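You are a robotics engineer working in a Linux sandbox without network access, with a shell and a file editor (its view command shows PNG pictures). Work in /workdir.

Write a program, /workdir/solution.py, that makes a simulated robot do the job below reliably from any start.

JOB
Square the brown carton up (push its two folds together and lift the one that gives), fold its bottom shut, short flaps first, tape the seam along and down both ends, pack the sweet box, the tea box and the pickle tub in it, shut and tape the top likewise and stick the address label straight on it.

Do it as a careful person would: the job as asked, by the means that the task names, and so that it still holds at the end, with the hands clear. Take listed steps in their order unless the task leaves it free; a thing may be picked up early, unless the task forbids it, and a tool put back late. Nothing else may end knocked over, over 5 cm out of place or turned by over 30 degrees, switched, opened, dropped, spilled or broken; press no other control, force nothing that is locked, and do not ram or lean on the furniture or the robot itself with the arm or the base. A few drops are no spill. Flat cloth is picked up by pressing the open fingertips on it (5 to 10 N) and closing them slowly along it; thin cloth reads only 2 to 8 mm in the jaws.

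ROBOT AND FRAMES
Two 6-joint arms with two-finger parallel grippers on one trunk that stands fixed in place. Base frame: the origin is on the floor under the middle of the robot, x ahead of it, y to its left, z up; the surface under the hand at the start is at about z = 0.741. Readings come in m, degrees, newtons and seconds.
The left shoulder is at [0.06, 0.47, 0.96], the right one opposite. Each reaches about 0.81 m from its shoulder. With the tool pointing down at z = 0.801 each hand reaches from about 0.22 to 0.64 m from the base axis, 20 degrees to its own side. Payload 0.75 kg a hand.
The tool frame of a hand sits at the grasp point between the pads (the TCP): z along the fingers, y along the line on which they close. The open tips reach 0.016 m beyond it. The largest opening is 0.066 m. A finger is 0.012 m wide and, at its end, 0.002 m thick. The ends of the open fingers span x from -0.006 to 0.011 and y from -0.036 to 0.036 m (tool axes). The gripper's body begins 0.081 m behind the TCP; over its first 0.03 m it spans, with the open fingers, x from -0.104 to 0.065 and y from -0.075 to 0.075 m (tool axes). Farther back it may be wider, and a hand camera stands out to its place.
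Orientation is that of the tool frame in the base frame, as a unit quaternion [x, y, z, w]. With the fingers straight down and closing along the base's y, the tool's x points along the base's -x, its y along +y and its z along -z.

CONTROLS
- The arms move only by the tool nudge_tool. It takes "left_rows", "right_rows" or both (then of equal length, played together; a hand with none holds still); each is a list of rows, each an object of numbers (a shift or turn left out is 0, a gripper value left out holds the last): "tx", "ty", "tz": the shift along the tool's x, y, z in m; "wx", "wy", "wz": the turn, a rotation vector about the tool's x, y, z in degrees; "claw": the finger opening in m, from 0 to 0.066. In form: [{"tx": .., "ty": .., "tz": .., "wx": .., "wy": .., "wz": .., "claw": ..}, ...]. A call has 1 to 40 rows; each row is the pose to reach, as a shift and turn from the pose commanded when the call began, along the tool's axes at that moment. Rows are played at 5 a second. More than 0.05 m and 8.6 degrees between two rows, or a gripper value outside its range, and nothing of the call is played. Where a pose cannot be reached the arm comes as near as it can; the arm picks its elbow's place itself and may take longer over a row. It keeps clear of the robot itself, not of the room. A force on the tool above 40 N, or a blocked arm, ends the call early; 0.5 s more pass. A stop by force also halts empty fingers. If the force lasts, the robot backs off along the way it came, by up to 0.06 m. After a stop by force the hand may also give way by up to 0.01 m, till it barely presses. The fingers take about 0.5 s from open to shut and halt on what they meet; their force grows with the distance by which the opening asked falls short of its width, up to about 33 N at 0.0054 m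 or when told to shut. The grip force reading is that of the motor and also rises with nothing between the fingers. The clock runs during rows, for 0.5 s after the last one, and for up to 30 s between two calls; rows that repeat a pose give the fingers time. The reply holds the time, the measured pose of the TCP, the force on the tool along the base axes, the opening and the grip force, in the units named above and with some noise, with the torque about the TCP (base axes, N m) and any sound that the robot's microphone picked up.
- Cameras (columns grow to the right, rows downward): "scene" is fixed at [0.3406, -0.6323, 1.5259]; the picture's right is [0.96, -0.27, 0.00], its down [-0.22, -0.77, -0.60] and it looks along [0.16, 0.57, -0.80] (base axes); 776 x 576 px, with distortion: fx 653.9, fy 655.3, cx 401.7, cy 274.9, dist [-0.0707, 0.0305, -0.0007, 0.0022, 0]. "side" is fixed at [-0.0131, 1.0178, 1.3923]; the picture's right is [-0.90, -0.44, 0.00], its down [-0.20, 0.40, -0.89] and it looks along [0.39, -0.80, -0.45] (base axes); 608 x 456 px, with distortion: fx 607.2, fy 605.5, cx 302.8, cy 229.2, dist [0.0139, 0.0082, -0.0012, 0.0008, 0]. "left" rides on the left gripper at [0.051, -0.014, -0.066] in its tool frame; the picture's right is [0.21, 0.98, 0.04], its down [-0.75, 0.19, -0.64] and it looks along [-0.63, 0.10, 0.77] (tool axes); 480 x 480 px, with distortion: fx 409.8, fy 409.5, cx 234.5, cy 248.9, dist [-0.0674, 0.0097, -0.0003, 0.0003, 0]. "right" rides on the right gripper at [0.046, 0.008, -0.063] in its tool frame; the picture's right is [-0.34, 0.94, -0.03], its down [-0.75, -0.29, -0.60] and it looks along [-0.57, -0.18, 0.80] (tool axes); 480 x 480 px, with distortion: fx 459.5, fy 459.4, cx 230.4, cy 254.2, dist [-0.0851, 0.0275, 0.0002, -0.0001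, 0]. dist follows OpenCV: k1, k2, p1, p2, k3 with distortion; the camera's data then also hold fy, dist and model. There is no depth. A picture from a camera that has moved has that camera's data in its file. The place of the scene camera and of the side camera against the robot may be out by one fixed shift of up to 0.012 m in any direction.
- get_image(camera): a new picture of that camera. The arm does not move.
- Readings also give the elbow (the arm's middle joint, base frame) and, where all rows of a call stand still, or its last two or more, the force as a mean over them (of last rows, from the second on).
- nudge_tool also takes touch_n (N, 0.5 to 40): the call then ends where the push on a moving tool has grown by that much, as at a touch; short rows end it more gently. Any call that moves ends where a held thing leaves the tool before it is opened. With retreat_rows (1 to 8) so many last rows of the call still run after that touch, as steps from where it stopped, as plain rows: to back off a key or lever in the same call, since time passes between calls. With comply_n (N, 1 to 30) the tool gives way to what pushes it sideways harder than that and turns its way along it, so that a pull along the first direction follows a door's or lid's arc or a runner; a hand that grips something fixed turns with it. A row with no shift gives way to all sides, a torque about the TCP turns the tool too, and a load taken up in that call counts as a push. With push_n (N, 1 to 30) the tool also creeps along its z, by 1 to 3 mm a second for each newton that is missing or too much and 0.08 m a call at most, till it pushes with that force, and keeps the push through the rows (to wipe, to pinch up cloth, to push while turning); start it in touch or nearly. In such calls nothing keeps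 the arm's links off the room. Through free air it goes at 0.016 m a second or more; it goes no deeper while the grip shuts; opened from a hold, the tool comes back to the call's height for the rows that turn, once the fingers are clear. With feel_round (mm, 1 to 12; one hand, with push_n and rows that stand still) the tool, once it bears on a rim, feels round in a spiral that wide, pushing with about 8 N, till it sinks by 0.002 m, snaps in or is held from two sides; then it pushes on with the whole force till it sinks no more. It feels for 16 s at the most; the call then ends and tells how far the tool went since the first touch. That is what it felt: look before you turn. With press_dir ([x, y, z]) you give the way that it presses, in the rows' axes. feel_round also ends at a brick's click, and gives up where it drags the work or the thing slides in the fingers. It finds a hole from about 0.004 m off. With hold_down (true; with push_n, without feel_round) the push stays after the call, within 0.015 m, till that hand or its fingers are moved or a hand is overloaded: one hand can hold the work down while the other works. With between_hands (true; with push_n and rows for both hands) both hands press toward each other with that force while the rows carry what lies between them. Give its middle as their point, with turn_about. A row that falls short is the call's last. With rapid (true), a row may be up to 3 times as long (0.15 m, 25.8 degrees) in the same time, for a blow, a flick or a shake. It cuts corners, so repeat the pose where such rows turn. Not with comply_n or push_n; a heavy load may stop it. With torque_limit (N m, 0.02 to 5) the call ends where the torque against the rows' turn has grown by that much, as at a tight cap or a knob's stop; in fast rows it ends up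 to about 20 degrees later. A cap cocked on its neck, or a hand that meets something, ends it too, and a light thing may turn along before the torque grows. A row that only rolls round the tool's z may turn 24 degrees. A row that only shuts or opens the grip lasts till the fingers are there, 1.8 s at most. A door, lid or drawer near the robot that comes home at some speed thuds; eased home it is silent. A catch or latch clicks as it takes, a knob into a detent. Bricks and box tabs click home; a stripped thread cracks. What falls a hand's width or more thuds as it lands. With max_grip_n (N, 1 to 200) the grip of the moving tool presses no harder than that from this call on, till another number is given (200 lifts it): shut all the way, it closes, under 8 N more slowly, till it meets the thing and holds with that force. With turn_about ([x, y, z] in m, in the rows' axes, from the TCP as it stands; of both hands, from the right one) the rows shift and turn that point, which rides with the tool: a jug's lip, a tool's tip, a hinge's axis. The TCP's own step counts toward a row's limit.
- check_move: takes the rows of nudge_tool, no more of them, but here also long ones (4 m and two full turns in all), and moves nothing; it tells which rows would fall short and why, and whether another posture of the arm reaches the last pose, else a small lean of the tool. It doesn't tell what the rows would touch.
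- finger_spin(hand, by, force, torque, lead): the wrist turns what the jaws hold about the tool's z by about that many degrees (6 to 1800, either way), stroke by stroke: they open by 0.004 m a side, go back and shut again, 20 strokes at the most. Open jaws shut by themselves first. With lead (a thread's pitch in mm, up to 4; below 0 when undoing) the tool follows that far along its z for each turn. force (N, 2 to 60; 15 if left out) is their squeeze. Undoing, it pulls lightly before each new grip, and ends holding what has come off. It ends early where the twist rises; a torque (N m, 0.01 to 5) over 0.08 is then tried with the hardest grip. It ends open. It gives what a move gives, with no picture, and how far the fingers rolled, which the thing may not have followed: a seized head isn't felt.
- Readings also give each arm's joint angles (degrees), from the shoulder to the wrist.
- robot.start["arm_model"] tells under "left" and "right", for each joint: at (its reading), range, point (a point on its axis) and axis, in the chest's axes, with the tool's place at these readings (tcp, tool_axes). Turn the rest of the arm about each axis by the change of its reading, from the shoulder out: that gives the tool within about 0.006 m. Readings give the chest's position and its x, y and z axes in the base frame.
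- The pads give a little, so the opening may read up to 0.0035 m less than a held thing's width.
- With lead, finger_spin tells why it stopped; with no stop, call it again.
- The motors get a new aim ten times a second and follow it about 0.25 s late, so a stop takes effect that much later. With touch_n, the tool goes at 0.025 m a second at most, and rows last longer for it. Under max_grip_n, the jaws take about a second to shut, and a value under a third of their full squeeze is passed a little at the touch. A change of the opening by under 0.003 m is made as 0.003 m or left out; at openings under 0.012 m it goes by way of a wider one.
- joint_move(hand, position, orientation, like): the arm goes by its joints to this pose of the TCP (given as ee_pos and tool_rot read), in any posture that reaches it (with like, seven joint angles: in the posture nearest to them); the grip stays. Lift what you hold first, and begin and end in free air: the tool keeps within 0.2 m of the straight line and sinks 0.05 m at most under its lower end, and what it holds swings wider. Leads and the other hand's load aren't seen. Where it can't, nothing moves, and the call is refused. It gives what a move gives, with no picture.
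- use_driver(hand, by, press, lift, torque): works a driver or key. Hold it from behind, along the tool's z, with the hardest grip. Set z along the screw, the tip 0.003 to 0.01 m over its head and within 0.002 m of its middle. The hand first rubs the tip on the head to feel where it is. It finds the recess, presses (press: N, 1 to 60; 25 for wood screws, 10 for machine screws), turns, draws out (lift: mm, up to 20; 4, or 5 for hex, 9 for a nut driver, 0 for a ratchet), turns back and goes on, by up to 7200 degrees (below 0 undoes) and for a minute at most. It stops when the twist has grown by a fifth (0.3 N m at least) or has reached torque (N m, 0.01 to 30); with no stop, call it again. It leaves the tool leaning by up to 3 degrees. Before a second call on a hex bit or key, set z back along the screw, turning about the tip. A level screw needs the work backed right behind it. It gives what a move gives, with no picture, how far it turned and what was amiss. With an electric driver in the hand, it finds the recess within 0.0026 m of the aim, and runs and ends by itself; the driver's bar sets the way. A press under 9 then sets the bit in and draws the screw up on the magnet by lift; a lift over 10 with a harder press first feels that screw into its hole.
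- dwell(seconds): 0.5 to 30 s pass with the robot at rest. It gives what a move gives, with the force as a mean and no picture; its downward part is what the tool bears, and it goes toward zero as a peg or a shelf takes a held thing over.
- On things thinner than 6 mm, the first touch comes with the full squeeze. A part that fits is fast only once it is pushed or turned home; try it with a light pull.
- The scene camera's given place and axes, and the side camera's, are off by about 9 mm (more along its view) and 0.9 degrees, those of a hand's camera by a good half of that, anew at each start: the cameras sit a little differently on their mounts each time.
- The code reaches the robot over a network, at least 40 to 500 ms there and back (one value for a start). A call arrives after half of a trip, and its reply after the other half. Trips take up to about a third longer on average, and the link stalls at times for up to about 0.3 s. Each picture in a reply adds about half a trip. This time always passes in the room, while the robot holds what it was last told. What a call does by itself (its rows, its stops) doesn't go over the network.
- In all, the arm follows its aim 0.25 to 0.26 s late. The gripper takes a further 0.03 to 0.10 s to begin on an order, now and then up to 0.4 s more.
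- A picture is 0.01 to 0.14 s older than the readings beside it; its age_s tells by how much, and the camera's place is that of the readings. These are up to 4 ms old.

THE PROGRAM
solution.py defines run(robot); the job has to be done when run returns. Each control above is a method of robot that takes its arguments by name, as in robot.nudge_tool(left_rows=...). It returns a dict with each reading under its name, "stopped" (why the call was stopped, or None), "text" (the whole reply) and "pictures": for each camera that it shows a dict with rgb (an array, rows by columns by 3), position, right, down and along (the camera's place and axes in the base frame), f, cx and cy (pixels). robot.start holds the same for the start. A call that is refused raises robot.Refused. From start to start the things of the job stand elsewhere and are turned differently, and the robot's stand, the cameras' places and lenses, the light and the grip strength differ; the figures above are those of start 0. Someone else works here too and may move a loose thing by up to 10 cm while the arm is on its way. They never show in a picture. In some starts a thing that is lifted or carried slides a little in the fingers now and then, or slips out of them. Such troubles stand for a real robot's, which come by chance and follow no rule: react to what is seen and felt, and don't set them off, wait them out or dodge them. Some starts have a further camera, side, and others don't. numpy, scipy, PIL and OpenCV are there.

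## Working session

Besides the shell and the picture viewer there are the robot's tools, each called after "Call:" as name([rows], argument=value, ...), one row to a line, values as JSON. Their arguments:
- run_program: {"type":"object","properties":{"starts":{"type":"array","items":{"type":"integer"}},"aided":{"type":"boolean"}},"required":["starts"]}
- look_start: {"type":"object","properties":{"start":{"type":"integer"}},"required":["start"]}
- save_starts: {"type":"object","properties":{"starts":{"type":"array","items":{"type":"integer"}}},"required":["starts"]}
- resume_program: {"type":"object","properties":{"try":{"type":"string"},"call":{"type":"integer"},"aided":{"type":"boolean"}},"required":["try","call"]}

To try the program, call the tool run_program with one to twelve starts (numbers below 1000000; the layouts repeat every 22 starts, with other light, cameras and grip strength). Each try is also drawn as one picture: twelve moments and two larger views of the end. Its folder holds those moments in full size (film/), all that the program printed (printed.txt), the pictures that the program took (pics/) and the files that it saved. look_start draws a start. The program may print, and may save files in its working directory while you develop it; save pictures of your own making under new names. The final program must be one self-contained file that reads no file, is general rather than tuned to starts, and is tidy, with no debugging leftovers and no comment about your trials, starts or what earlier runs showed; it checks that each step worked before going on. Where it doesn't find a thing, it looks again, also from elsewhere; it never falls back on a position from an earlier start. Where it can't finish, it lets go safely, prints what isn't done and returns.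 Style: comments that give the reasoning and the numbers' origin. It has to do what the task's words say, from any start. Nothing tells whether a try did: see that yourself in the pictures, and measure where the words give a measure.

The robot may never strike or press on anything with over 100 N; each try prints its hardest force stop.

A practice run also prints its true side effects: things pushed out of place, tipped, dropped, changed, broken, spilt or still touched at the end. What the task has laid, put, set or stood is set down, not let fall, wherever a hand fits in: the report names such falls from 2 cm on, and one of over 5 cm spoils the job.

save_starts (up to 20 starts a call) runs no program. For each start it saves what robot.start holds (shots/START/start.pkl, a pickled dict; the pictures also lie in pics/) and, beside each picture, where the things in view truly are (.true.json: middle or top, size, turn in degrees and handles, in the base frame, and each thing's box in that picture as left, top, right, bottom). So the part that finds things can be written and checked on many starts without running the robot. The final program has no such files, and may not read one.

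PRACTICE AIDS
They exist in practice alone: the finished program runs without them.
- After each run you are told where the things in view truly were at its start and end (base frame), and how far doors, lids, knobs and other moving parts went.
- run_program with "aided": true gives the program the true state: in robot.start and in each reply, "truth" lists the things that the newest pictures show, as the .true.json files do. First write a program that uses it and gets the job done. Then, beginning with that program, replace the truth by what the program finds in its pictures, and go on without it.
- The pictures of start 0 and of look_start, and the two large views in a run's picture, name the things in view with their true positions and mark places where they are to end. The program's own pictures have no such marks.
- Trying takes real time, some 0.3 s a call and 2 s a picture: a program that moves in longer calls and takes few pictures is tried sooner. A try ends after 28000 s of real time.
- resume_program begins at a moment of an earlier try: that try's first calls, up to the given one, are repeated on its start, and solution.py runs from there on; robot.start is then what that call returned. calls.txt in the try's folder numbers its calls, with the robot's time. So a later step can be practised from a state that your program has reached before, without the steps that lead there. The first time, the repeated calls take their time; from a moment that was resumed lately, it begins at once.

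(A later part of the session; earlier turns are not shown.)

View /workdir/runs/107_start422/film.png

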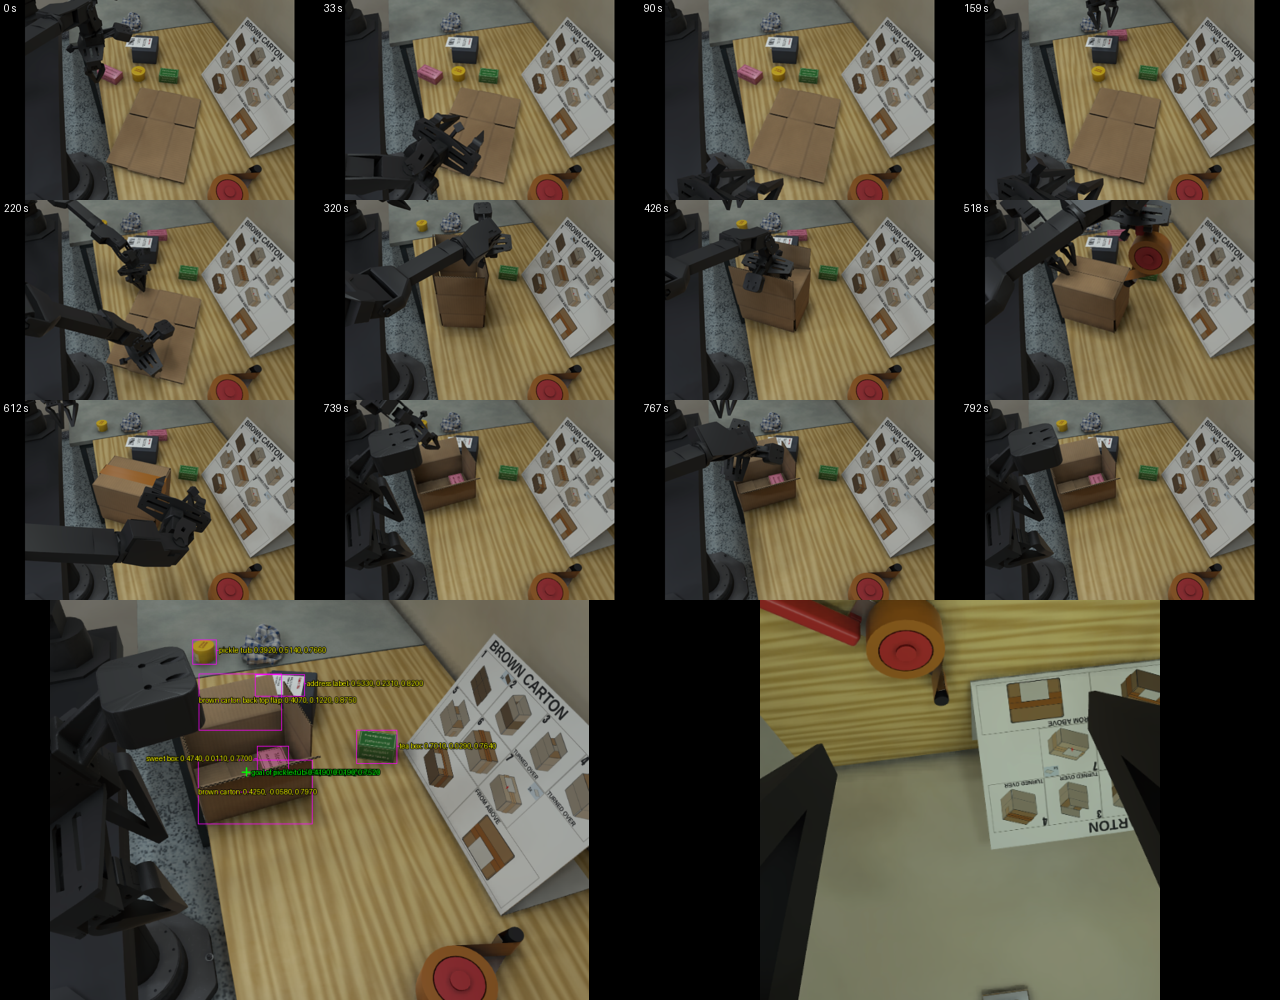

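```bash
cd /workdir && sed -n 1,260p src/h_job.py
```

```text
# ======================================================================== the job

class Job:
    def __init__(self, robot):
        self.body = Body(robot)
        self.bench = Bench(self.body)
        self.plan = Plan(self.bench)
        self.left, self.right = self.body.arms
        self.gun_shift = Pose()         # how far the robot has moved the tape gun from where it lay
        self.folding = True             # whether the upper short flaps may have been bent
        self.tacked = False             # whether tape holds the upper flaps down
        self.slip = np.zeros(3)         # how far the gun's roller has slid in the hand, in the gun's axes
        self.label_manner = None        # how the hand has taken the label

    def steps(self):
        """What is to be done, in order."""
        (sweets, tea, tub), plan = self.bench.goods, self.plan
        return [('finding the things', self.bench.survey), ('planning where to work', self.prepare), ('making room', self.clear),
                ('opening the carton', self.open_carton), ('squaring it up', self.square), ('setting it in place', lambda: self.set_in_place(plan.bottom)),
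                ('shutting the bottom', self.shut), ('taping the bottom', self.tape), ('seeing that there is still room', self.clear),
                ('turning the carton over', self.turn_over), ('spreading its top flaps', self.splay),
                ('packing the sweet box', lambda: self.pack(sweets, 1)), ('packing the tea box', lambda: self.pack(tea, -1)),
                ('packing the pickle tub', lambda: self.pack(tub, 0)), ('setting it in place again', lambda: self.set_in_place(plan.top)),
                ('shutting the top', self.shut), ('taping the top', self.tape), ('sticking the label on', self.stick_label)]

    def work(self):
        undone = [name for name, _ in itertools.dropwhile(lambda step: self.accomplish(*step), self.steps())]
        if self.bench.gun.pose and not self.accomplish('tidying up', self.tidy_up):
            undone.append('tidying up')
        print('Not done: ' + ', '.join(undone) if undone else 'The carton is packed, taped and labelled.')

    def accomplish(self, name, step):
        """Whether the step gets done. If it fails, for whatever reason, it is begun anew from the state that it has left."""
        for attempt in range(4):
            try:
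                if attempt and self.bench.carton:
                    self.look_again()
                step()
                return True
            except Exception as trouble:
                print(f'Trouble with {name}: {trouble}')
                self.let_go()
        return False

    def let_go(self):
        """Draw both hands out of the work, put back what they carry and park them."""
        arms = sorted(self.body.arms, key=lambda arm: bool(arm.holding))
        for arm in arms[::-1]:
            if not arm.idle:
                self.withdraw(arm)
        for arm in arms:
            with suppress(Failed):
                if arm.holding and arm.holding.home:
                    self.put_back(arm)
                self.body.park(arm)

    def look_again(self):
        """Find the carton in whatever shape it may have by now."""
        bench, arms, carton = self.bench, self.body.arms, self.bench.carton
        if not carton.stands:
            if bench.watch(arms, .03, corners=(2, 40)).corner < GIVEN:
                bench.carton.corner = FLAT.corner
        elif self.tacked:
            bench.watch(arms, .03)
        else:
            short = np.arange(4, 85, 16) if self.folding else ()
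            flaps = {key: [min(carton.flaps[key], DOWN - SPRING), *angles]
                     for key, angles in zip(carton.upper_flaps[::-1], [AJAR] * 2 + [short] * 2)}
            bench.watch(arms, .03, corners=(90, 90) if carton.upper == TOP else (12, 96), flaps=flaps)

    def prepare(self):
        self.persist(self.bench.gun, self.right, self.ready_gun)
        self.plan.make()

    def approach(self, thing, move):
        """Go to the second pose of the move that `move()` gives for the thing's place. Gives the move's poses.

        Someone may move the thing while the hand is on its way, so it looks from both poses.
        """
        bench, body, stayed = self.bench, self.body, False
        for _ in range(5):
            before, arm = thing.pose, getattr(self, move().hand)
            way, = body.begin(move())
            sure = bench.confirm(thing, bench.sight.picture(arm)) or stayed
            if sure and norm(thing.pose.p - before.p) < .012:
                way = [thing.pose @ before.inv() @ pose for pose in way]
                body.move(arm, way[1], step=.018)
                if sure := stayed or bench.lies_still(thing, bench.sight.picture(arm)):
                    return way
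                body.move(arm, way[0])
            if not sure:
                bench.seek(thing, arm)
            stayed = not sure and norm(thing.pose.p - before.p) < .012
        raise Failed(f'the {thing.name} is not where it seems to be')

    def grasp(self, arm, thing, hold, width, **options):
        """Go the last of the way to the hold and shut the jaws, which should then stand that wide."""
        body = self.body
        body.settle(arm)
        with suppress(Stopped):
            body.move(arm, hold, step=.012)
        if norm(arm.pose.p - hold.p) > .009:
            raise Missed(f'the fingers came down on the {thing.name}')
        body.settle(arm)
        if abs(body.grip(arm, 0., **options) - width) > .2 * width:
            raise Missed(f'the jaws missed the {thing.name}')
        arm.carry(thing)

    def set_down(self, arm, low):
        """Lower what the hand holds till it bears at the hand's pose `low`, and let go."""
        body = self.body
        body.move(arm, lifted(low, .012), step=.014)
        body.settle(arm)
        with suppress(Stopped):
            body.move(arm, lifted(low, -.002), step=.005)
        if arm.pose.p[2] > low.p[2] + .015:
            raise Failed(f'the {arm.holding.name} has caught on something')
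        arm.carry(False)
        body.grip(arm, min(arm.width + .02, OPEN), max_grip_n=200)

    def put_back(self, arm):
        thing = arm.holding
        pose, (over, low, *away) = thing.home
        self.body.begin(Move(arm.hand, arm.width, [(0, [over, low])], touches=['table'], least=-.01))
        self.set_down(arm, low)
        self.bench.enter(thing, pose)
        thing.home, arm.idle = None, True
        try:
            self.body.move(arm, away)
        except (OutOfReach, Stopped):
            self.withdraw(arm)

    def withdraw(self, arm):
        """Draw the hand back and up as far as the arm can. Unless it carries something, it opens a little first."""
        arm.idle = True
        with suppress(Failed):
            self.body.move(arm, arm.pose)
            if not arm.holding:
                self.body.grip(arm, min(arm.width + .025, OPEN), max_grip_n=200)
        for back, up in ((.03, 0), (.015, .05)):
            with suppress(Failed):
                self.body.move(arm, lifted(arm.aim.back(back), up), step=.012)

    def regain(self, thing, arm, trouble):
        """The hand has missed the thing or lost it. It backs off and looks for it."""
        print(f'{trouble}; trying again')
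        self.withdraw(arm)
        with suppress(Failed):
            self.bench.seek(thing, arm)

    def persist(self, thing, arm, action):
        for _ in range(3):
            try:
                return action()
            except Missed as trouble:
                self.regain(thing, arm, trouble)
        return action()

    # -------------------------------------------------------------------- the goods

    def take(self, good, arm, dip):
        body = self.body
        above, over, hold = self.approach(good, lambda: taking(good, good.pose, arm.hand, dip, LEANS))
        self.grasp(arm, good, hold, good.size[1], max_grip_n=GENTLE)
        good.size[:2] *= (arm.width + .001) / good.size[1]
        good.home = good.pose, (over, hold, over, above)
        arm.carry(good, good.boxes(good_hold(good, dip).inv()))
        del body.things[good.name]
        body.move(arm, [over, above])

    def put_aside(self, good, arm, suits):
        """Move the good to a free spot that suits; False if this arm cannot."""
        bench, body = self.bench, self.body
        others = body.solids(without=['table', good.name])
        room = np.minimum(np.minimum(self.plan.keep_out.distance(bench.places + .03 * UP), others.distance(bench.places)), .085)
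        places = bench.places[np.argsort(.05 * np.linalg.norm(bench.places - good.pose.p, axis=1) - room)]
        spots = [placed(p, azimuth(p - shoulder('left')) + turn) for p in places for turn in (0, 35, -35, 70)]
        spots = [spot for spot in spots if others.distance(skin_of(good.boxes(spot))).min() > .028
                 and (bench.table.inv() @ skin_of(good.boxes(spot)))[:, 0].min() > .01]
        for dip in filter(lambda dip: self.body.can(taking(good, good.pose, arm.hand, dip, LEANS)), TAKING_DIPS):
            for spot in filter(lambda spot: suits(good, spot) and self.body.can(taking(good, spot, arm.hand, dip)), spots):
                try:
                    self.take(good, arm, dip)
                    (above, over, low), = body.begin(taking(good, spot, arm.hand, dip))
                    body.move(arm, over)
                    self.set_down(arm, low)
                    bench.enter(good, spot)
                    body.move(arm, [over, above])
                    arm.idle = True
                except Missed as trouble:
                    self.regain(good, arm, trouble)
                return True
        return False

    def clear(self, only=None):
        """Put the goods where they are out of the way and the left hand can take them for packing."""
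        def in_reach(good, pose):
            return self.body.can(taking(good, pose, 'left', TAKING_DIPS[1]))

        goods = [only] if only else self.bench.goods
        for _ in range(10):
            self.bench.review(goods, self.left)
            waiting = [good for good in goods if not self.plan.at_hand(good, good.pose)]
            if not (any(self.put_aside(good, self.left, self.plan.at_hand) for good in waiting)
                    or any(self.put_aside(good, self.right, in_reach) for good in waiting if not in_reach(good, good.pose))):
                return
            # They take turns, so that one which is hard to place does not hold up the others.
            goods = goods[1:] + goods[:1]

    def pack(self, good, place):
        self.persist(good, self.left, lambda: self.put_in(good, place))

    def part_packets(self, tub):
        """The empty fingers open where the tub is to stand, and so push the packets clear of that place."""
        body, arm = self.body, self.left
        (high, over, low), _ = body.begin(packing(self.bench.carton.lid, tub, 0))
        body.move(arm, over, claw=.012)
        body.settle(arm)
        with suppress(Stopped):
            body.move(arm, low, step=.014)
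        body.play({arm: [arm.aim] * 8}, {arm: np.linspace(.012, OPEN, 8)})
        body.move(arm, [low.back(.025), over, high], step=.015)

    def put_in(self, good, place):
        def dips():
            return [dip for dip in PACKING_DIPS if body.can(taking(good, good.pose, 'left', dip, LEANS)) and body.can(packing(lid, good, place, [dip]))]

        body, bench, arm, lid = self.body, self.bench, self.left, self.bench.carton.lid
        if bench.carton.covers(good.pose.p):
            return
        if not dips():
            self.clear(good)
        if not place:
            self.part_packets(good)
        dip = body.choose(packing(lid, good, place, dips() or PACKING_DIPS), alone=True)[2]
        self.take(good, arm, dip)
        (high, over, low), _ = body.begin(packing(lid, good, place, [dip]))
        body.move(arm, over, step=.018)
        self.set_down(arm, low)
        good.pose = low @ good_hold(good, dip).inv()
        body.move(arm, [low.back(.025), over, high], step=.015)
        if not bench.packed(good):
            raise Missed(f'the {good.name} is not to be seen in the carton')

    # -------------------------------------------------------------------- squaring up

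    def drag(self):
        body, bench, flat = self.body, self.bench, self.bench.carton
        ways = {arm: body.begin(dragging(flat, self.plan.flat, arm.hand))[0] for arm in body.arms}
        body.move_both({arm: [way[1], arm.pressing(way[1], -10 * UP)] for arm, way in ways.items()}, step=.012)
        # Near its shoulder an arm is stiff, and pushing outward it wedges itself. So the hands go by the height that they have felt.
        ways = {arm: [lifted(pose, np.clip(arm.pose.p[2] - way[1].p[2], -.005, .006)) for pose in way] for arm, way in ways.items()}
        body.move_both({arm: [arm.pressing(b, 5 * unit(b.p - a.p + 1e-6) - 11 * UP) for a, b in zip(way[1:-2], way[2:-1])]
                        for arm, way in ways.items()}, step=.012)
        body.move_both({arm: way[-2:] for arm, way in ways.items()})
        bench.enter_carton(flat.at(sliding(flat, self.plan.flat)[-1]))
        bench.watch([self.right], .03, corners=(2, 40) if flat.corner > GIVEN else None)
```

```bash
cd /workdir && sed -n 1,110p src/f_moves.py; sed -n 135,160p src/g_plan.py
```

```text
# ======================================================================== the moves

CARD = ('carton',)
FRONT_TIP, REAR_TIP = np.array([.010, 0, .0155]), np.array([-.001, 0, .0155])     # corners of the fingers' ends


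def lifted(pose, height):
    return pose.shifted(UP * height)


def outer_tip(R, outward):
    """The end of that open finger which lies toward `outward`."""
    return TIP + EY * OPEN / 2 * np.sign(R[:, 1] @ outward)


# ------------------------------------------------------------------------ squaring up

FLAT_MIDDLE = Pose((WIDTH / 2, 0, -BOARD))


def sliding(flat, spot):
    """The flat carton's poses on its way to lie with its middle on the spot."""
    return [(flat.pose @ FLAT_MIDDLE).toward(spot, t) @ FLAT_MIDDLE.inv() for t in np.linspace(0, 1, 5)]


def lies_at(flat, spot):
    here = flat.pose @ FLAT_MIDDLE
    return norm(spot.p - here.p) < .015 and spot.angle_to(here) < 5


def dragging(flat, spot, hand):
    """Fingertips, pressed on both ends of the flat carton, take it along."""
    options, over = [], .03 + WIDTH * sind(flat.corner)
    for across, dip, roll in itertools.product((0, -.1, .1), (80, 70, 62, 55), (180, 90, -90)):
        points = [pose @ [WIDTH / 2 - SIDE[hand] * .155, across, .007] for pose in sliding(flat, spot)]
        way = [with_tip(point, pointing(point - shoulder(hand), dip, roll)) for point in points]
        options.append((abs(across) * .05 - dip * 4e-4, [lifted(way[0], over), *way, lifted(way[-1], over)]))
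    return Move(hand, 0., options, CARD, ['table'])


def stopping(flat):
    """The left fingertips stand on the table before the left fold; if the hand has to swerve, only one of them meets it."""
    along, options = unit(level(flat.pose.R[:, 0])), []
    for dip, swerve, (roll, tip) in itertools.product((68, 60, 54), (0, 25, -25), ((0, FRONT_TIP), (180, REAR_TIP))):
        R = pointing(rot(UP, swerve) @ along, dip, roll)
        stop = with_tip(flat.edge(0) - BOARD * along + .001 * UP, R, tip + (outer_tip(R, along) - TIP) * bool(swerve))
        options.append(((68 - dip) * 5e-4 + abs(swerve) * 4e-4, [lifted(stop, .04), stop]))
    return Move('left', OPEN, options, CARD, ['table'])


GIVING = ((2, 16), (8, 16), (16, 15), (26, 10), (38, 6), (50, 4), (60, 4))       # the corner, and the push on the fold there


def popping(flat):
    """The right fingertips push the right fold toward the left one and take it up in its arc."""
    along = unit(level(flat.pose.R[:, 0]))
    folds = [flat.at(flat.pose, corner).edge(2) - BOARD * along for corner, _ in GIVING]
    options = []
    for dip, roll, tip in ((76, 0, FRONT_TIP), (68, 0, FRONT_TIP), (82, 0, FRONT_TIP), (73, 180, REAR_TIP), (62, 180, REAR_TIP)):
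        way = [with_tip(fold, pointing(-along, dip, roll), tip) for fold in [folds[0] + .022 * along, *folds]]
        options.append((abs(dip - 76) * 4e-4 + roll * 2e-5, [lifted(way[0], .03), *way], tip))
    return Move('right', OPEN, options, CARD, ['table'])


GIVEN = 9.              # from this corner on, the carton has given
OPENED = 18.            # the corner to which it then springs back as a rule
SQUARISH = 58.          # from this corner on, a short flap goes in between the long ones
CREASED = 14.           # and leaning in by so much, it keeps the tube square
OVERBENT = 168.         # aimed at this corner, the soft arms bend the tube to about 135 degrees; it springs back to 75


def bent(spot, corner):
    """The standing tube with that corner, its diagonal from fold to fold kept along the spot's x."""
    skew = azimuth([LENGTH + WIDTH * cosd(corner), WIDTH * sind(corner)])
    return standing(spot @ placed((np.interp(corner, [OPENED, 93], [.05, 0]), 0, .006), -skew), corner)


def holding_tube(spot, roll, slant):
    """The right hand's hold on the back bottom flap, in that flap's axes. It slants so as to reach farther."""
    flap = bent(spot, OPENED).flap(BACK, BOTTOM)
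    return flap.inv() @ Pose(flap @ [0, .063, 0], pointing(-flap.R[:, 2], 90, roll) @ rot(EY, -slant * np.sign(roll)))


def marching(tube, spot, corner):
    """The tube, upright and just off the table, on its way from its own place to the spot."""
    here = standing(placed([*tube.middle[:2], spot.p[2] + .006], azimuth(tube.pose.R[:, 0])), corner)
    return [here.at(lifted(here.pose.toward(bent(spot, corner).pose, t), .014)) for t in np.linspace(0, 1, 4)]


def raising(tube, spot, first=OPENED):
    """The right hand takes the tube by its back bottom flap, stands it on the spot and follows its bending from the corner `first` on."""
    options = []
    for roll, slant, dip in itertools.product((90, -90), (35, 50, 20, 0), (35, 45)):
        hold = holding_tube(spot, roll, slant)
        way = [bent(spot, corner).flap(BACK, BOTTOM) @ hold for corner in np.linspace(first, OVERBENT, 6)]
        if tube:
            flap, march = tube.flap(BACK, BOTTOM), [shape.flap(BACK, BOTTOM) @ hold for shape in marching(tube, spot, first)]
            # The gripper is too wide to come level to a flap so near the table as that of the lying tube.
            take = flap @ hold if tube.stands else Pose(flap @ [0, .063, -.003], pointing(tube.pose.R[:, 1], dip, roll) @ rot(EY, -slant * np.sign(roll)))
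            rise = [Pose(take.p + (march[0].p - take.p) * [t, t, sind(90 * t)], take.toward(march[0], t).R) for t in np.arange(0, 1, .2)]
            way = [take.shifted(height * UP - .035 * tube.pose.R[:, 1]) for height in (.06, 0)] + rise + march + way
        options.append((abs(slant - 35) * 3e-4 + (dip - 35) * 8e-4, way, hold))
    return Move('right', .04, options, CARD)


def rearing(tube, spot):
    """Where the trunk bars the way to that flap, the hand first takes the lying tube by its right fold and stands it on the spot."""
    flat, along, options = tube.at(tube.pose, FLAT.corner), unit(level(tube.pose.R[:, 0])), []
        x = max(.4, (bench.table @ [0, -bench.table.p[1], 0])[0] + .14)
        self.bottom = self.find('shut the bottom', self.spots(x, -.06, -25), lambda s: [standing(s)], lambda s: self.shutting(standing(s).lid, 0), .02)
        self.bend = self.find('square the carton', self.spots(x, -.06, -65), lambda s: [bent(s, c) for c in (33, 90, 135)], self.squaring, .02)
        for lifting in (raising, rearing):
            with suppress(Failed if lifting is raising else ()):
                self.flat = self.find('open the carton', [flat.pose @ FLAT_MIDDLE] + self.spots(x + .04, -.16, -72),
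                                      lambda s: [flat.at(pose) for pose in sliding(flat, s)[2:]], lambda s: self.opening(s, lifting), .07, .002)
                break
        self.fill = self.find('fill the carton', self.spots(x - .02, -.02, -10), lambda s: [splayed(s)], self.filling, .035, .008)
        self.top = self.find('shut the top', self.spots(x, -.04, -25), lambda s: [standing(s, upper=TOP)], self.finishing, .02)

    def at_hand(self, good, pose):
        """Whether a good that lies so is out of the way, and the left hand can take it while the carton stands to be filled.

        More is asked of a new place than of the present one, as the good will not come to lie exactly there.
        """
        def reached(dip):
            return self.body.can(taking(good, pose, 'left', dip))

        gap, enough = (.012, any) if pose is good.pose else (.02, all)
        if self.keep_out.distance(skin_of(good.boxes(pose))).min() < gap:
            return False
        self.body.things['carton'] = splayed(self.fill.shifted(.01 * EY)).boxes()
        handy = enough(map(reached, (PACKING_DIPS[0], TAKING_DIPS[0]))) and reached(PACKING_DIPS[-1])
        self.bench.enter_carton(self.bench.carton)
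        return handy
```

```bash
cd /workdir && cat src/b_arm.py
```

```text
# ======================================================================== moving

SAG = np.radians([0, .16, .13, 1., .15, 0])       # how far the soft joints yield, per N m
GIVE = np.radians([.67, .3, .23, .8, .26, 1.])    # the same under a push, which the motors do not offset
ROW_KEYS = ('tx', 'ty', 'tz', 'wx', 'wy', 'wz')


class Arm:
    """One arm's state. Poses are true ones: the readings, corrected by `errors`."""

    def __init__(self, hand):
        self.hand = hand
        # Joint offsets (6, rad), shift and tilt of the arm's foot (3 + 3), and of its camera (3 + 3).
        self.errors = np.zeros(18)
        self.drag = np.zeros(6)         # -1..1: which way each joint's friction last held it back
        self.trim = np.zeros(3)         # added to the aim where the hand came to rest beside it
        self.idle = True                # it may be moved out of the other arm's way
        self.carry(False)

    def carry(self, holding, load=(), weight=(0., TIP)):
        """Note what the hand holds: its boxes, and its weight (N) with the point where that acts, in tool axes."""
        self.holding, self.load, self.weight = holding, load, weight
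        self.grasp = self.width if holding else 0.

    def foot(self):
        base = shoulder(self.hand)
        return Pose(base + self.errors[6:9], from_vec(self.errors[9:12])) @ Pose(-base)

    def pose_at(self, q):
        return self.foot() @ chain(self.hand, q + self.errors[:6])[0]

    def solve(self, pose, flip):
        q = inverse(self.hand, self.foot().inv() @ pose, flip)
        return None if q is None else q - self.errors[:6]

    def read(self, reply):
        self.q = np.radians(np.delete(reply[self.hand + '_joint angles'], 2))
        self.reading = Pose(reply[self.hand + '_ee_pos'], chain(self.hand, self.q)[0].R)
        self.force = np.array(reply.get(self.hand + '_mean force', reply[self.hand + '_ft_force']))
        self.width = reply[self.hand + '_width']

    @property
    def pose(self):
        # The position is read more finely than the joint angles are.
        return self.pose_at(self.q).shifted(self.reading.p - chain(self.hand, self.q)[0].p)

    def order_for(self, q, ease=1.):
        """The pose to order so that the joints, which sag and stick, come to rest at q."""
        self.drag = ease * np.clip(self.drag + np.degrees(q - self.aim_q) / .4, -1, 1)
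        self.aim_q = q
        torque = gravity_torques(self.hand, q)
        friction = np.radians([.2, .12 + .064 * abs(torque[1]), .36, .16, .14, .24])
        lift = GIVE * push_torques(self.hand, q, self.weight[0] * UP, self.weight[1])
        return chain(self.hand, q - SAG * torque + lift + self.drag * friction)[0]

    @property
    def flipped(self):
        return self.aim_q[4] + self.errors[4] < 0

    def pressing(self, pose, force, at=TIP):
        """The aim under which the soft arm stays at `pose` while its point `at` exerts `force`."""
        q = self.solve(pose, self.flipped)
        if q is None:
            raise OutOfReach(f'the {self.hand} arm does not reach')
        return self.pose_at(q + GIVE * push_torques(self.hand, q, force, at))

    def take_stock(self):
        """After a stop the robot orders the pose that it measures, and sags from there."""
        self.aim, self.aim_q, self.drag, self.trim = self.pose, self.q, np.zeros(6), np.zeros(3)
        self.order = self.order_for(self.q)

    def follow(self, poses, flip):
        """Joint angles along the poses in one posture, or None where it does not reach them smoothly."""
        path = []
        for pose in poses:
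            q = self.solve(pose, flip)
            # A straight wrist or elbow is avoided: there a small step needs a large turn of the joints.
            if q is None or (q < JOINT_LOW + .05).any() or (q > JOINT_HIGH - .05).any() or abs(q[4]) < .12 or q[2] < .5:
                return None
            if path and np.abs(q - path[-1]).max() > .9:
                return None
            path.append(q)

    def clearance(self, q, opening, solids, finger_solids=None, load=None):
        """The least gap between the arm and the solids. The fingers may be given solids of their own."""
        tool, joints, _ = chain(self.hand, q + self.errors[:6])
        tool = self.foot() @ tool
        links = link_points(joints)
        gaps = solids.distance(np.concatenate([links, tool @ BODY_POINTS]))
        gaps[:len(links)] -= LINK_RADIUS
        near = finger_points(round(opening, 3))
        if load is not None:
            near = np.concatenate([near, load])
        return float(min(gaps.min(), (finger_solids or solids).distance(tool @ near).min()))

    def boxes(self, q=None, opening=None):
        q = self.q if q is None else q
        own = arm_boxes(self.hand, q + self.errors[:6], self.width if opening is None else opening)
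        return [b.moved(self.foot()) for b in own] + [b.moved(self.pose_at(q)) for b in self.load]


class Body:
    """Both arms: straight moves by rows, and moves by the joints round what is in the way."""

    def __init__(self, robot):
        self.robot = robot
        self.left, self.right = self.arms = Arm('left'), Arm('right')
        self.things = {}                # name: boxes of all that the arms have to keep clear of
        self.scene_errors = np.zeros(6)     # shift and tilt of the scene camera
        self.casts = {}                 # each camera's colour cast, under its arm (None for the scene camera)
        self.chance = np.random.default_rng(0)
        self.heard = ''                 # the sounds since this was last emptied
        self.note(robot.start)
        for arm in self.arms:
            arm.take_stock()

    def note(self, reply):
        """Take in a reply. Gives why the call fell short, if it did."""
        self.reply = reply
        self.heard += str(reply.get('heard') or '')
        stop = str(reply.get('stopped') or '')
        # Less than this is within what the soft joints give anyway.
        if any(float(m) > .008 or float(deg) > 5 for m, deg in re.findall(r'short by ([\d.]+) m and ([\d.]+) degrees', reply.get('text', ''))):
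            stop = stop or 'out of reach'
        for arm in self.arms:
            arm.read(reply)
            if stop:
                arm.take_stock()
        for arm in self.arms:
            if arm.width < arm.grasp - .012 or arm.holding and f'({arm.hand} hand): the held thing left' in stop:
                name = arm.holding.name
                arm.carry(False)
                raise Missed(f'the {name} slipped out of the hand')
        return stop

    def other(self, arm):
        return self.right if arm is self.left else self.left

    def solids(self, arm=None, without=(), extra=()):
        """What stands in the room; for an arm, the other arm as well."""
        boxes = TRUNK + [b for name, bs in self.things.items() if name not in without for b in bs] + list(extra)
        return Solids(boxes + (self.other(arm).boxes() if arm else []))

    def play(self, rows, claws, ease=1., **options):
        """Play one pose a row for each arm in `rows`."""
        first, count = 0, len(next(iter(rows.values())))
        while first < count:
            angles = {arm: [arm.solve(pose.shifted(arm.trim), arm.flipped)
                            for pose in poses[first:first + 40]] for arm, poses in rows.items()}
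            if any(q is None or (q < JOINT_LOW).any() or (q > JOINT_HIGH).any() for path in angles.values() for q in path):
                raise OutOfReach('an arm does not reach')
            call = {}
            for arm, path in angles.items():
                start = arm.order.inv()
                steps = [start @ arm.order_for(q, ease) for q in path]
                arm.order, arm.aim = arm.order @ steps[-1], rows[arm][first + len(path) - 1]
                call[arm.hand + '_rows'] = [
                    dict(zip(ROW_KEYS, [*s.p.tolist(), *np.degrees(to_vec(s.R)).tolist()])) for s in steps]
                if claws.get(arm) is not None:
                    for row, claw in zip(call[arm.hand + '_rows'], np.broadcast_to(claws[arm], count)[first:]):
                        row['claw'] = float(claw)
            stop = self.note(self.robot.nudge_tool(**call, **options))
            # Card that slides off both fingers is reported as lost even if the hand only pushed it.
            if slid := re.search(r'in row (\d+) .* the held thing left', stop):
                first += int(slid[1])
                self.move_both({arm: [poses[first - 1]] for arm, poses in rows.items()}, rest=0)
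            elif stop:
                raise Stopped(f'a move was stopped: {stop}')
            else:
                first += 40

    def move(self, arm, poses, step=.025, turn=7., rest=1, claw=None, **options):
        """Go straight through the poses. `rest` rows at the end let the lagging arm arrive."""
        poses = between([arm.aim] + (poses if isinstance(poses, list) else [poses]), step, turn)[1:]
        self.play({arm: poses + poses[-1:] * rest}, {arm: claw}, **options)

    def move_both(self, ways, step=.025, turn=7., rest=1, **options):
        """As move, for both arms in step; `ways` gives each as many poses."""
        rows = {arm: [arm.aim] for arm in ways}
        for goals in zip(*ways.values()):
            pairs = [(rows[arm][-1], goal) for arm, goal in zip(ways, goals)]
            n = max(len(between(pair, step, turn)) - 1 for pair in pairs)
            for arm, (a, b) in zip(ways, pairs):
                rows[arm] += [a.toward(b, k / n) for k in range(1, n + 1)]
        self.play({arm: r[1:] + r[-1:] * rest for arm, r in rows.items()}, {}, **options)

    def grip(self, arm, opening, **options):
        self.move(arm, arm.aim, rest=3, claw=opening, **options)
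        return arm.width

    def settle(self, *arms):
        """Take out most of what the hands, in free air, still lie off their aims."""
        for arm in arms:
            arm.trim = np.clip(arm.trim + .75 * (arm.aim.p - arm.pose.p), -.012, .012)
        self.move_both({arm: [arm.aim] for arm in arms})

    def creep(self, arm, goal, stages=3):
        """Go straight to the goal in stages, and before each take out what the hand lies beside its line."""
        start, way = arm.aim, unit(goal.p - arm.aim.p)
        for k in range(1, stages + 1):
            off = arm.aim.p - arm.pose.p
            arm.trim = np.clip(arm.trim + .75 * (off - way * (off @ way)), -.012, .012)
            self.move(arm, start.toward(goal, k / stages), step=.008)

    def wait(self, seconds):
        self.note(self.robot.dwell(seconds=seconds))

    def route(self, arm, goal, margin):
        """Joint angles to pass on the way to `goal`: none, or the shortest free one of many random detours."""
        solids, load, start = self.solids(arm), skin_of(arm.load), arm.q
        lever = np.array([.6, .6, .45, .2, .25, .14]) + (.1 if arm.load else 0)    # metres swept per radian

        def gap(q):
            return arm.clearance(q, arm.width, solids, load=load)

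        ends = [(q, gap(q) - .002) for q in (start, goal)]

        def free(a, b):
            n = int(norm((b - a) * lever) / .02) + 2
            for k in sorted(range(1, n + 1), key=lambda k: -(k & -k)):      # coarse steps first
                q = a + (b - a) * k / n
                # The ends may lie nearer to things than the margin; it grows with the way from them.
                if gap(q) < min(margin, *(g + growth * norm((q - end) * lever) for end, g in ends)):
                    return False
            return True

        def detour(q):
            return np.clip(q + self.chance.normal([0, -.3, -.1, 0, 0, 0], [.3, .25, .3, .4, .4, .4]) * self.chance.uniform(.2, 1.5),
                           JOINT_LOW + .1, JOINT_HIGH - .1)

        def way_out(q):
            """The roomiest of some places to which the hand can go straight from q."""
            paths = [arm.follow([arm.pose_at(q).back(.03).shifted(shift)], q[4] + arm.errors[4] < 0) for shift in self.chance.normal(.04 * UP, .04, (60, 3))]
            return max([q] + [path[0] for path in paths if path is not None and free(q, path[0])], key=gap)

        def cost(way):
            """What is carried may slip anywhere, so it is best kept low over the table."""
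            path = [start, *way, goal]
            fall = Solids(self.things['table']).distance(np.array([arm.pose_at(q).p for q in path])).max() if arm.holding else 0
            return np.linalg.norm(np.diff(path, axis=0) * lever, axis=1).sum() + 3 * fall

        for count, growth in ((0, .12), (40, .12), (100, .12), (300, .06), (600, .03)):
            first, last = ([way_out(start)], [way_out(goal)]) if count > 40 else ([], [])
            ways = [[]] + [[detour(start + (goal - start) * self.chance.random())] for _ in range(count)]
            ways += [[detour(start), detour(goal)] for _ in range(count)]
            ways = [first + w + last for w in ways if all(q[2] > .5 and abs(q[4]) > .1 and chain(arm.hand, q)[1][3, 0] > .1 for q in w)]
            for way in sorted(ways, key=cost):
                if all(free(a, b) for a, b in zip([start, *way], [*way, goal])):
                    return way
        raise NoRoom(f'no free way for the {arm.hand} arm')

    def go(self, arm, goal, margin=.03):
        """Move by the joints, through free air, to the joint angles `goal`."""
        arm.trim = np.zeros(3)
        for q in self.route(arm, goal, margin) + [goal]:
            self.swing(arm, q)

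    def swing(self, arm, q, depth=0):
        """If the joints' direct way bulges by 0.2 m or sinks by 0.05 m, joint_move refuses it or takes another.

        So a way is halved if it comes anywhere near that, where possible at a point with a bent wrist.
        """
        path = np.linspace(arm.q, q, 11)
        way = np.array([arm.pose_at(angles).p for angles in path])
        bulge = np.linalg.norm(way - np.linspace(way[0], way[-1], len(way)), axis=1).max()
        if bulge < .12 and way[[0, -1], 2].min() - way[:, 2].min() < .03:
            with suppress(self.robot.Refused):
                return self.turn_joints(arm, q)
        if depth == 4:
            raise Failed(f'the {arm.hand} arm finds no way on')
        for angles in (max(path[[5, 4, 6]], key=lambda angles: min(abs(angles[4]), .2)), q):
            self.swing(arm, angles, depth + 1)

    def turn_joints(self, arm, q):
        arm.aim_q = arm.q
        order = arm.order_for(q)
        reply = self.robot.joint_move(hand=arm.hand, position=order.p.tolist(), like=np.insert(np.degrees(q), 2, 0).tolist(),
                                      orientation=Rotation.from_matrix(order.R).as_quat().tolist())
        arm.aim, arm.order = arm.pose_at(q), order
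        if self.note(reply):
            raise Stopped(f'the {arm.hand} arm was stopped on its way')

    def park(self, arm):
        """Fold the arm up over its own side of the trunk, out of the other's way."""
        self.go(arm, np.radians([5, -35, 105, 0, 85, 0]))
        arm.idle = True

    def choose(self, move, ignored=(), alone=False, enough=.02):
        """The best option of a move that the arm can follow, as (joint angles, poses, ...).

        Costs count in metres of clearance, and more clearance than `enough` earns nothing.
        """
        arm, best, best_score = getattr(self, move.hand), None, -np.inf
        solids = [self.solids(None if alone else arm, (*ignored, *move.ignores, *more)) for more in ((), move.touches)]
        load = skin_of(move.load)
        for option in sorted(move.options, key=lambda o: o[0]):
            if enough - option[0] <= best_score:
                break
            poses = between(option[1], .04, 12.)
            for flip in (False, True):
                path = arm.follow(poses, flip)
                if path is None:
                    continue
                cost = option[0] + .0005 * np.abs(path[0] - arm.q).max() + .02 * max(0., .45 - np.abs(path[:, 4]).min())
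                gap = enough
                for q in path[::-1]:
                    gap = min(gap, arm.clearance(q, move.opening, *solids, load))
                    if gap < move.least or gap - cost <= best_score:
                        break
                else:
                    best, best_score = (path, *option[1:]), gap - cost
        if best is None:
            raise NoRoom(f'the {arm.hand} arm finds no room for its move')
        return best

    def can(self, move, ignored=()):
        with suppress(NoRoom):
            return self.choose(move, ignored, alone=True, enough=max(move.least, .006))

    def begin(self, move, margin=.025, alone=False):
        """Bring the hand, opened as the move needs it, to where the move begins. Gives (poses, ...)."""
        arm = getattr(self, move.hand)
        other = self.other(arm)
        try:
            path, *chosen = self.choose(move, alone=alone or other.idle)
        except NoRoom:
            # The shapes that stand for the arm and the things are some millimetres too large.
            move.least -= .007
            path, *chosen = self.choose(move, alone=alone or other.idle)
        if other.idle:
            passing = [*np.linspace(arm.q, path[0], 12), *path]
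            if min(arm.clearance(q, OPEN, Solids(other.boxes()), load=skin_of(arm.load)) for q in passing) < .05:
                self.park(other)
        if not arm.holding and abs(arm.width - move.opening) > .003:
            self.grip(arm, move.opening)
        self.go(arm, path[0], margin)
        arm.idle = False
        return chosen


class Move:
    """The ways in which a hand can do something, as options of (cost, poses, ...).

    The whole arm may come near the things that it `ignores`; the fingers and their load may
    also come near those that it `touches`. To all else the gap is to be `least` or more.
    """

    def __init__(self, hand, opening, options, ignores=(), touches=(), load=(), least=.003):
        self.hand, self.opening, self.options = hand, opening, options
        self.ignores, self.touches, self.load, self.least = ignores, touches, load, least
```

```bash
cd /workdir && cat an/dry.py; sed -n 255,392p src/e_find.py
```

```text
"""kinematic dry run of the whole job on layouts, perception stubbed: ./py an/dry.py 0 1 2"""
import dev
from dev import *
from an.bench import bench
import traceback

class Mock:
    class Refused(Exception): pass
    def __init__(s):
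        s.start=shot(0); s.q={h:np.radians(np.delete(s.start[h+'_joint angles'],2)) for h in SIDE}; s.w={h:OPEN for h in SIDE}; s.t=1; s.n=0; s.shut={h:0 for h in SIDE}
    def reply(s):
        r=dict(time=round(s.t,1),stopped=None,text='time:',pictures={},heard='snap' if any(f.f_code.co_name=='end_strip' and 'higher' in f.f_locals for f,_ in traceback.walk_stack(sys._getframe())) else 'rip'); s.n+=1
        for h in SIDE:
            q=getattr(s.body,h).aim_q
            r.update({h+'_joint angles':np.insert(np.degrees(q),2,0),h+'_ee_pos':chain(h,q)[0].p,h+'_ft_force':[0,0,15],h+'_width':max(s.w[h],s.shut[h])})
        return r
    def nudge_tool(s,**k):
        for h in SIDE:
            o=last=chain(h,s.q[h])[0]
            for r in k.get(h+'_rows',[]):
                v=np.array([r[x] for x in ROW_KEYS]); p=o@Pose(v[:3],from_vec(np.radians(v[3:])))
                if 'claw' in r:
                    s.w[h]=r['claw']; s.shut[h]=0
                    if r['claw']==0:
                        f=sys._getframe()
                        while f.f_code.co_name in('nudge_tool','play','move','grip','grip_card'): f=f.f_back
                        n=f.f_code.co_name; s.shut[h]=f.f_locals['width'] if n=='grasp' else 0 if n in('begin','wring','shut_long') else .0034
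                assert norm(p.p-last.p)<.05 and p.angle_to(last)<8.6,('row too long',norm(p.p-last.p),p.angle_to(last)); last=p
                q=inverse(h,p,s.q[h][4]<0); s.q[h]=s.q[h] if q is None else q
        s.t+=.8+.2*len(k.get('left_rows') or k['right_rows']); return s.reply()
    def joint_move(s,hand,position,orientation,like):
        s.q[hand]=inverse(hand,Pose(position,Rotation.from_quat(orientation).as_matrix()),like[5]<0); s.t+=2.5; return s.reply()
    def dwell(s,seconds): s.t+=seconds; return s.reply()
def track(self,views,shift=.015,corners=None,flaps=None):
    last=self.carton; c=last.at(last.pose,(84 if corners==(12,92) else np.mean(corners)) if corners else None)
    if corners and corners[0]>30: c.pose=c.pose.shifted(level(last.middle-c.middle))
    c.flaps.update({k:(last.flaps[k] if tuple(v)==(0,18,34,50) else v[0]) for k,v in (flaps or {}).items()})
    return self.enter_carton(c)
Bench.track=track; Sight.picture=lambda *a:None; _t=Bench.taped
BARE=[]
Bench.shows_bare=lambda *a:bool(BARE and BARE.pop()); Bench.find_roller=lambda s,v,g:g+([0,.008,-.01] if '-r' in sys.argv else 0)
_tape=Job.tape
def tape(s): BARE[:]=[1,1]*('-r' in sys.argv); _tape(s)
Job.tape=tape; Sight.share=lambda *a:1; Bench.patches=lambda s,g,*a:[(0,0,g.pose.p)]; Job.tacked=False; Job.slip=np.zeros(3); Job.label_manner=None; Bench.confirm=lambda *a:True; Bench.spot=lambda *a:True; Bench.survey=lambda s:None; Sight.picture=lambda *a:None; Sight.overview=lambda *a:[]
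exec(open('/workdir/an/dry_stubs.py').read())
def dry(k):
    b,B=bench(k); R=b.robot=Mock(); R.body=b; job=Job.__new__(Job); job.body=b; job.bench=B; job.left,job.right=b.arms; job.plan=Plan(B)
    out=[]; t0=time.time(); f=f'/tmp/plan{k}.pkl'
    try:
        for j,(name,step) in enumerate(job.steps()):
            t=R.t
            if j==1 and '-c' in sys.argv and os.path.exists(f):
                job.plan.__dict__.update(unp(f))
            else: step()
            if j==1: pickle.dump({a:v for a,v in job.plan.__dict__.items() if a not in('bench','body','swept')},open(f,'wb'))
            out.append(f'{R.t-t:.0f}')
        print(k,'OK',' '.join(f'{n} {I([*s.p[:2]*1e3,azimuth(s.R[:,0])])}' for n,s in vars(job.plan).items() if isinstance(s,Pose)),f'| t={R.t:.0f} n={R.n} cpu={time.time()-t0:.0f}',flush=True)
    except Exception as e:
        tb=[x for x in traceback.extract_tb(e.__traceback__)][1:]; L=dev._src.split('\n')
        print(k,'FAIL',j,name,repr(e),'>'.join(x.name for x in tb if x.name in Job.__dict__),[L[x.lineno-1].strip()[:110] for x in tb if x.filename=='src' and x.name in Job.__dict__][-1:] if isinstance(e,Failed) else L[tb[-1].lineno-1],flush=True)
    return job
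if __name__=='__main__':
    for k in [int(a) for a in sys.argv[1:] if a[0]!='-']: dry(k)
        return (np.fmax.reduce(seen) < .09).any()

    def taped(self):
        """Whether no bare spot is to be seen along the seam or down its ends, if need be from a second side."""
        faces, views = [(UP, block(np.linspace(-.09, .09, 13), (0,), (BOARD / 2 + .001,)))], []
        faces += [(end * EX, block((end * (END + .001),), (0,), (-.013, -.02, -.027, -.034))) for end in (-1, 1)]
        for distance, turn, dip in ((.3, 0, 42), (.24, -25, 58)):
            for arm, end, swerve in ((self.body.left, -1, 15), (self.body.right, 1, -55)):
                with suppress(NoRoom):
                    views.append(self.sight.look(arm, self.carton.lid @ [end * .08, 0, -.01], distance, swerve + turn, dip))
            if not any(self.shows_bare(views, *face) for face in faces):
                return True
        return False

    def find_roller(self, view, guess):
        """The middle of the gun's roller near the guess, both in the lid's axes, from a view along the seam; or None.

        The tape runs down round the roller, so it shows as an orange band with a square lower end.
        """
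        steps = np.arange(-60, 61) * .001
        tones = view.tones_at(view.pixels(self.carton.lid @ (guess + block((0,), steps, steps)))) - CARD_TONE
        orange = np.nan_to_num(np.sign(tones[:, 1:].sum(1) - .28)).reshape(len(steps), -1).astype(np.float32)
        orange = cv2.morphologyEx(orange, cv2.MORPH_CLOSE, np.ones((1, 9)))     # across the roller's highlight
        wide, high, rim = 51, round(2000 * ROLLER_RADIUS), 6       # mm
        band = np.pad(np.ones((wide, high), np.float32), ((rim, rim), (rim, 0)), constant_values=-1)
        _, match, _, (z, y) = cv2.minMaxLoc(cv2.matchTemplate(orange, band, cv2.TM_CCORR) / band.size)
        return guess + [0, steps[y + rim + wide // 2], steps[z + rim + high // 2]] if match > .5 else None

    def packed(self, good):
        """Whether the good is seen in the carton. The camera stands a little aside, since from straight above a lid may shine."""
        lid, middle = self.carton.lid, good.pose @ good.middle
        view = self.sight.look(self.body.left, middle - np.copysign(.06, (lid.inv() @ middle)[0] + .02) * lid.R[:, 0], .3, 0, 84)
        return any(self.carton.covers(patch[2]) for bar in (0, 1) for patch in self.patches(good, [view], bar))

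    def labelled(self):
        """Whether white is seen where the label should lie, clear of the tape, which may shine."""
        points = self.carton.lid @ block(np.linspace(-.04, .04, 9), LABEL_SIDE + np.linspace(0, .025, 4), (BOARD / 2,))
        return self.sight.share(self.sight.look(self.body.right, points.mean(0), .3, 0, 65), self.label.colour, points) > .4

    def find_flat(self):
        """A first, rough sight of the flat carton."""
        middle = np.array([.43, -.16, TABLE])
        for arm, distance in ((None, 0), (self.body.right, .55), (self.body.left, .55), (self.body.right, .45)):
            with suppress(NoRoom):
                view = self.sight.look(arm, middle - .06 * EY, distance, 0, 70) if arm else self.sight.picture()
                if sighting := flat_in_view(view, [*middle[:2], -90], (6, 7, 5)):
                    return sighting[0]
        raise Failed('the carton is nowhere to be seen')

    def survey(self):
        """Look at the flat carton from many sides, calibrate the robot on it, and find everything else."""
        body, sight = self.body, self.sight
        # Until the things are known, the hands keep above the low ones and before the leaflet.
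        body.things = {'table': [Box(Pose(), (.15, 1.2), (-1, 1), (.6, .84))], 'leaflet': [Box(Pose(), (.5, 1.2), (-1, .1), (.6, 1.02))]}
        for attempt in range(3):
            overviews, guess, views = [sight.picture()], self.find_flat(), []
            middle = placed((*guess[:2], TABLE), guess[2]) @ [WIDTH / 2, 0, 0]
            body.things['leaflet'] = [Box(Pose(), (middle[0] + .17, 1.2), (-1, .1), (.6, 1.02))]
            for arm, targets in ((body.left, [(.42, .3, TABLE)]), (body.right, [middle - .33 * EY])):
                with suppress(NoRoom):
                    overviews += [sight.look(arm, np.array(target), .5, 0, 75) for target in targets]
            for arm in (body.right, body.left):
                overviews.append(sight.picture())
                for swerve, dip, roll in SURVEY[::1 if arm.q[5] > 0 else -1]:
                    with suppress(NoRoom):
                        views.append(sight.look(arm, middle, .38 + .03 * attempt, swerve, dip, roll))
                with suppress(NoRoom):
                    overviews.append(sight.look(arm, middle + [.03, .3 * SIDE[arm.hand], 0], .48, 0, 62))
            views += [view for view in overviews if not view.arm] + [sight.picture()]
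            if calibrated := calibrate(body, views, guess, 1 + attempt):
                return self.find_things(*calibrated, overviews)
        raise Failed('the pictures of the flat carton do not agree')

    def find_things(self, x, good, overviews):
        body, sight = self.body, self.sight
        for arm in body.arms:
            arm.take_stock()
        views = list(dict.fromkeys(good + [view for view in overviews if any(view.arm is other.arm for other in good)]))
        for view in views:
            view.place()
        self.height = x[3]
        self.enter_carton(Carton(placed((x[0], x[1], x[3] + BOARD), x[2])))
        sight.learn_casts(views, np.concatenate([b.pose @ (block((-.6, 0, .6), (-.6, 0, .6), (1,)) * b.half) for b in flat_top(x)]))
        self.find_table(views)
        self.find_leaflet(views, x)
        self.seek(self.gun, body.right, views)
        for thing in (self.label, *self.goods):
            self.seek(thing, body.left, views)
        self.find_room(views)

    def find_room(self, views):
        """Note the places where goods can wait: on the table, and on the counter beside it where that is seen to be bare."""
        cell, shape, views = .01, (50, 42), [view for view in views if view.arm]
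        for target, roll in (((.22, .12, 0), 180), ((.1, .25, 0), 110), ((.28, .28, 0), 250)):
            with suppress(NoRoom):
                views.append(self.sight.look(self.body.left, self.table @ target, .45, 0, 75, roll))
        corner = self.table @ Pose((0, .025, 0))
        grid = corner @ (block(*map(range, shape), (0,)) * cell)
        seen, bare = np.zeros((2, *shape), np.uint8)
        for view in views:
            light = np.where(view.sees(grid, margin=0), view.tones_at(view.pixels(grid))[:, 0], 0).reshape(shape).astype(np.float32)
            least, most = (limit(light, np.ones((3, 3))) for limit in (cv2.erode, cv2.dilate))
            seen |= least > 0
            bare |= (least > 4.1) & (most - least < .15)
        clutter = cv2.connectedComponentsWithStats(seen & ~bare)[2][1:, :4] * cell
        self.body.things['counter'] = [Box(corner, (x, x + deep), (y, y + wide), (0, .05)) for y, x, wide, deep in clutter]
        self.places = np.concatenate([self.table @ block(np.arange(.05, .4, .025), np.arange(-.5, -.05, .025), (0,)),
                                      grid[cv2.erode(bare, np.ones((13, 13)), borderValue=0).ravel() > 0][::5]])

    def find_table(self, views):
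        """Its near left corner: the one that takes in the most wood and the least else."""
        grid = block(np.arange(.1, .7, .008), np.arange(-.28, .65, .008), (self.height,))
        gaps = Solids(self.carton.boxes()).distance(grid)
        # Most of what lies round the carton is wood. The floor and the counter are less than half as warm as that.
        warmth = np.array([self.sight.tones(view, grid)[:, 1:].sum(1) for view in views])
        warmth /= np.nanmedian(warmth[:, (gaps > .01) & (gaps < .06) & (grid[:, 0] > self.carton.middle[0] - .05)])
        wood = np.clip(np.nansum(np.sign(warmth - .5) + .2, axis=0), -2, 2) * (gaps > .005)
        lines, corners = np.arange(-1, 1, .004), []
        for yaw in range(-25, 26):
            x, y, _ = (grid @ rot(UP, yaw)).T
            within = np.histogram2d(-x, y, lines, weights=wood)[0].cumsum(0).cumsum(1)
            i, k = np.unravel_index(within.argmax(), within.shape)
            corners.append((within.max(), yaw, -lines[i + 1], lines[k + 1]))
        _, yaw, x, y = max(corners)
        self.table = placed((0, 0, self.height), yaw) @ Pose((x, y, 0))
        top = self.table @ block(np.arange(.02, .45, .013), np.arange(-.5, -.02, .03), (0,))
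        self.sight.wood = np.nanpercentile([self.sight.tones(view, top)[:, 2] for view in views], 96)
        self.body.things['table'] = [Box(Pose(), (.1, 1.3), (-1.2, 1), (.6, self.height))]
        # Things lie on the counter to the left, too.
        self.body.things['counter'] = [Box(self.table, (0, .7), (-.01, .5), (0, .055))]

    def find_leaflet(self, views, flat):
        """It stands behind the carton."""
        spans = (.03, .03, 5, 0)
        x = scan(views, leaflet_sheet, around([flat[0] + .25, flat[1] - .09, 0, self.height], spans, (5, 8, 5, 1)), spans, pale)
        x = polish(views, leaflet_sheet, x, spans, pale)[0]
        foot = placed((x[0], x[1], self.height), x[2])
        self.body.things['leaflet'] = [Box(foot @ Pose(R=rot(EY, -62)), (0, .3), (-.212, .212), (-.16, .002))]
```

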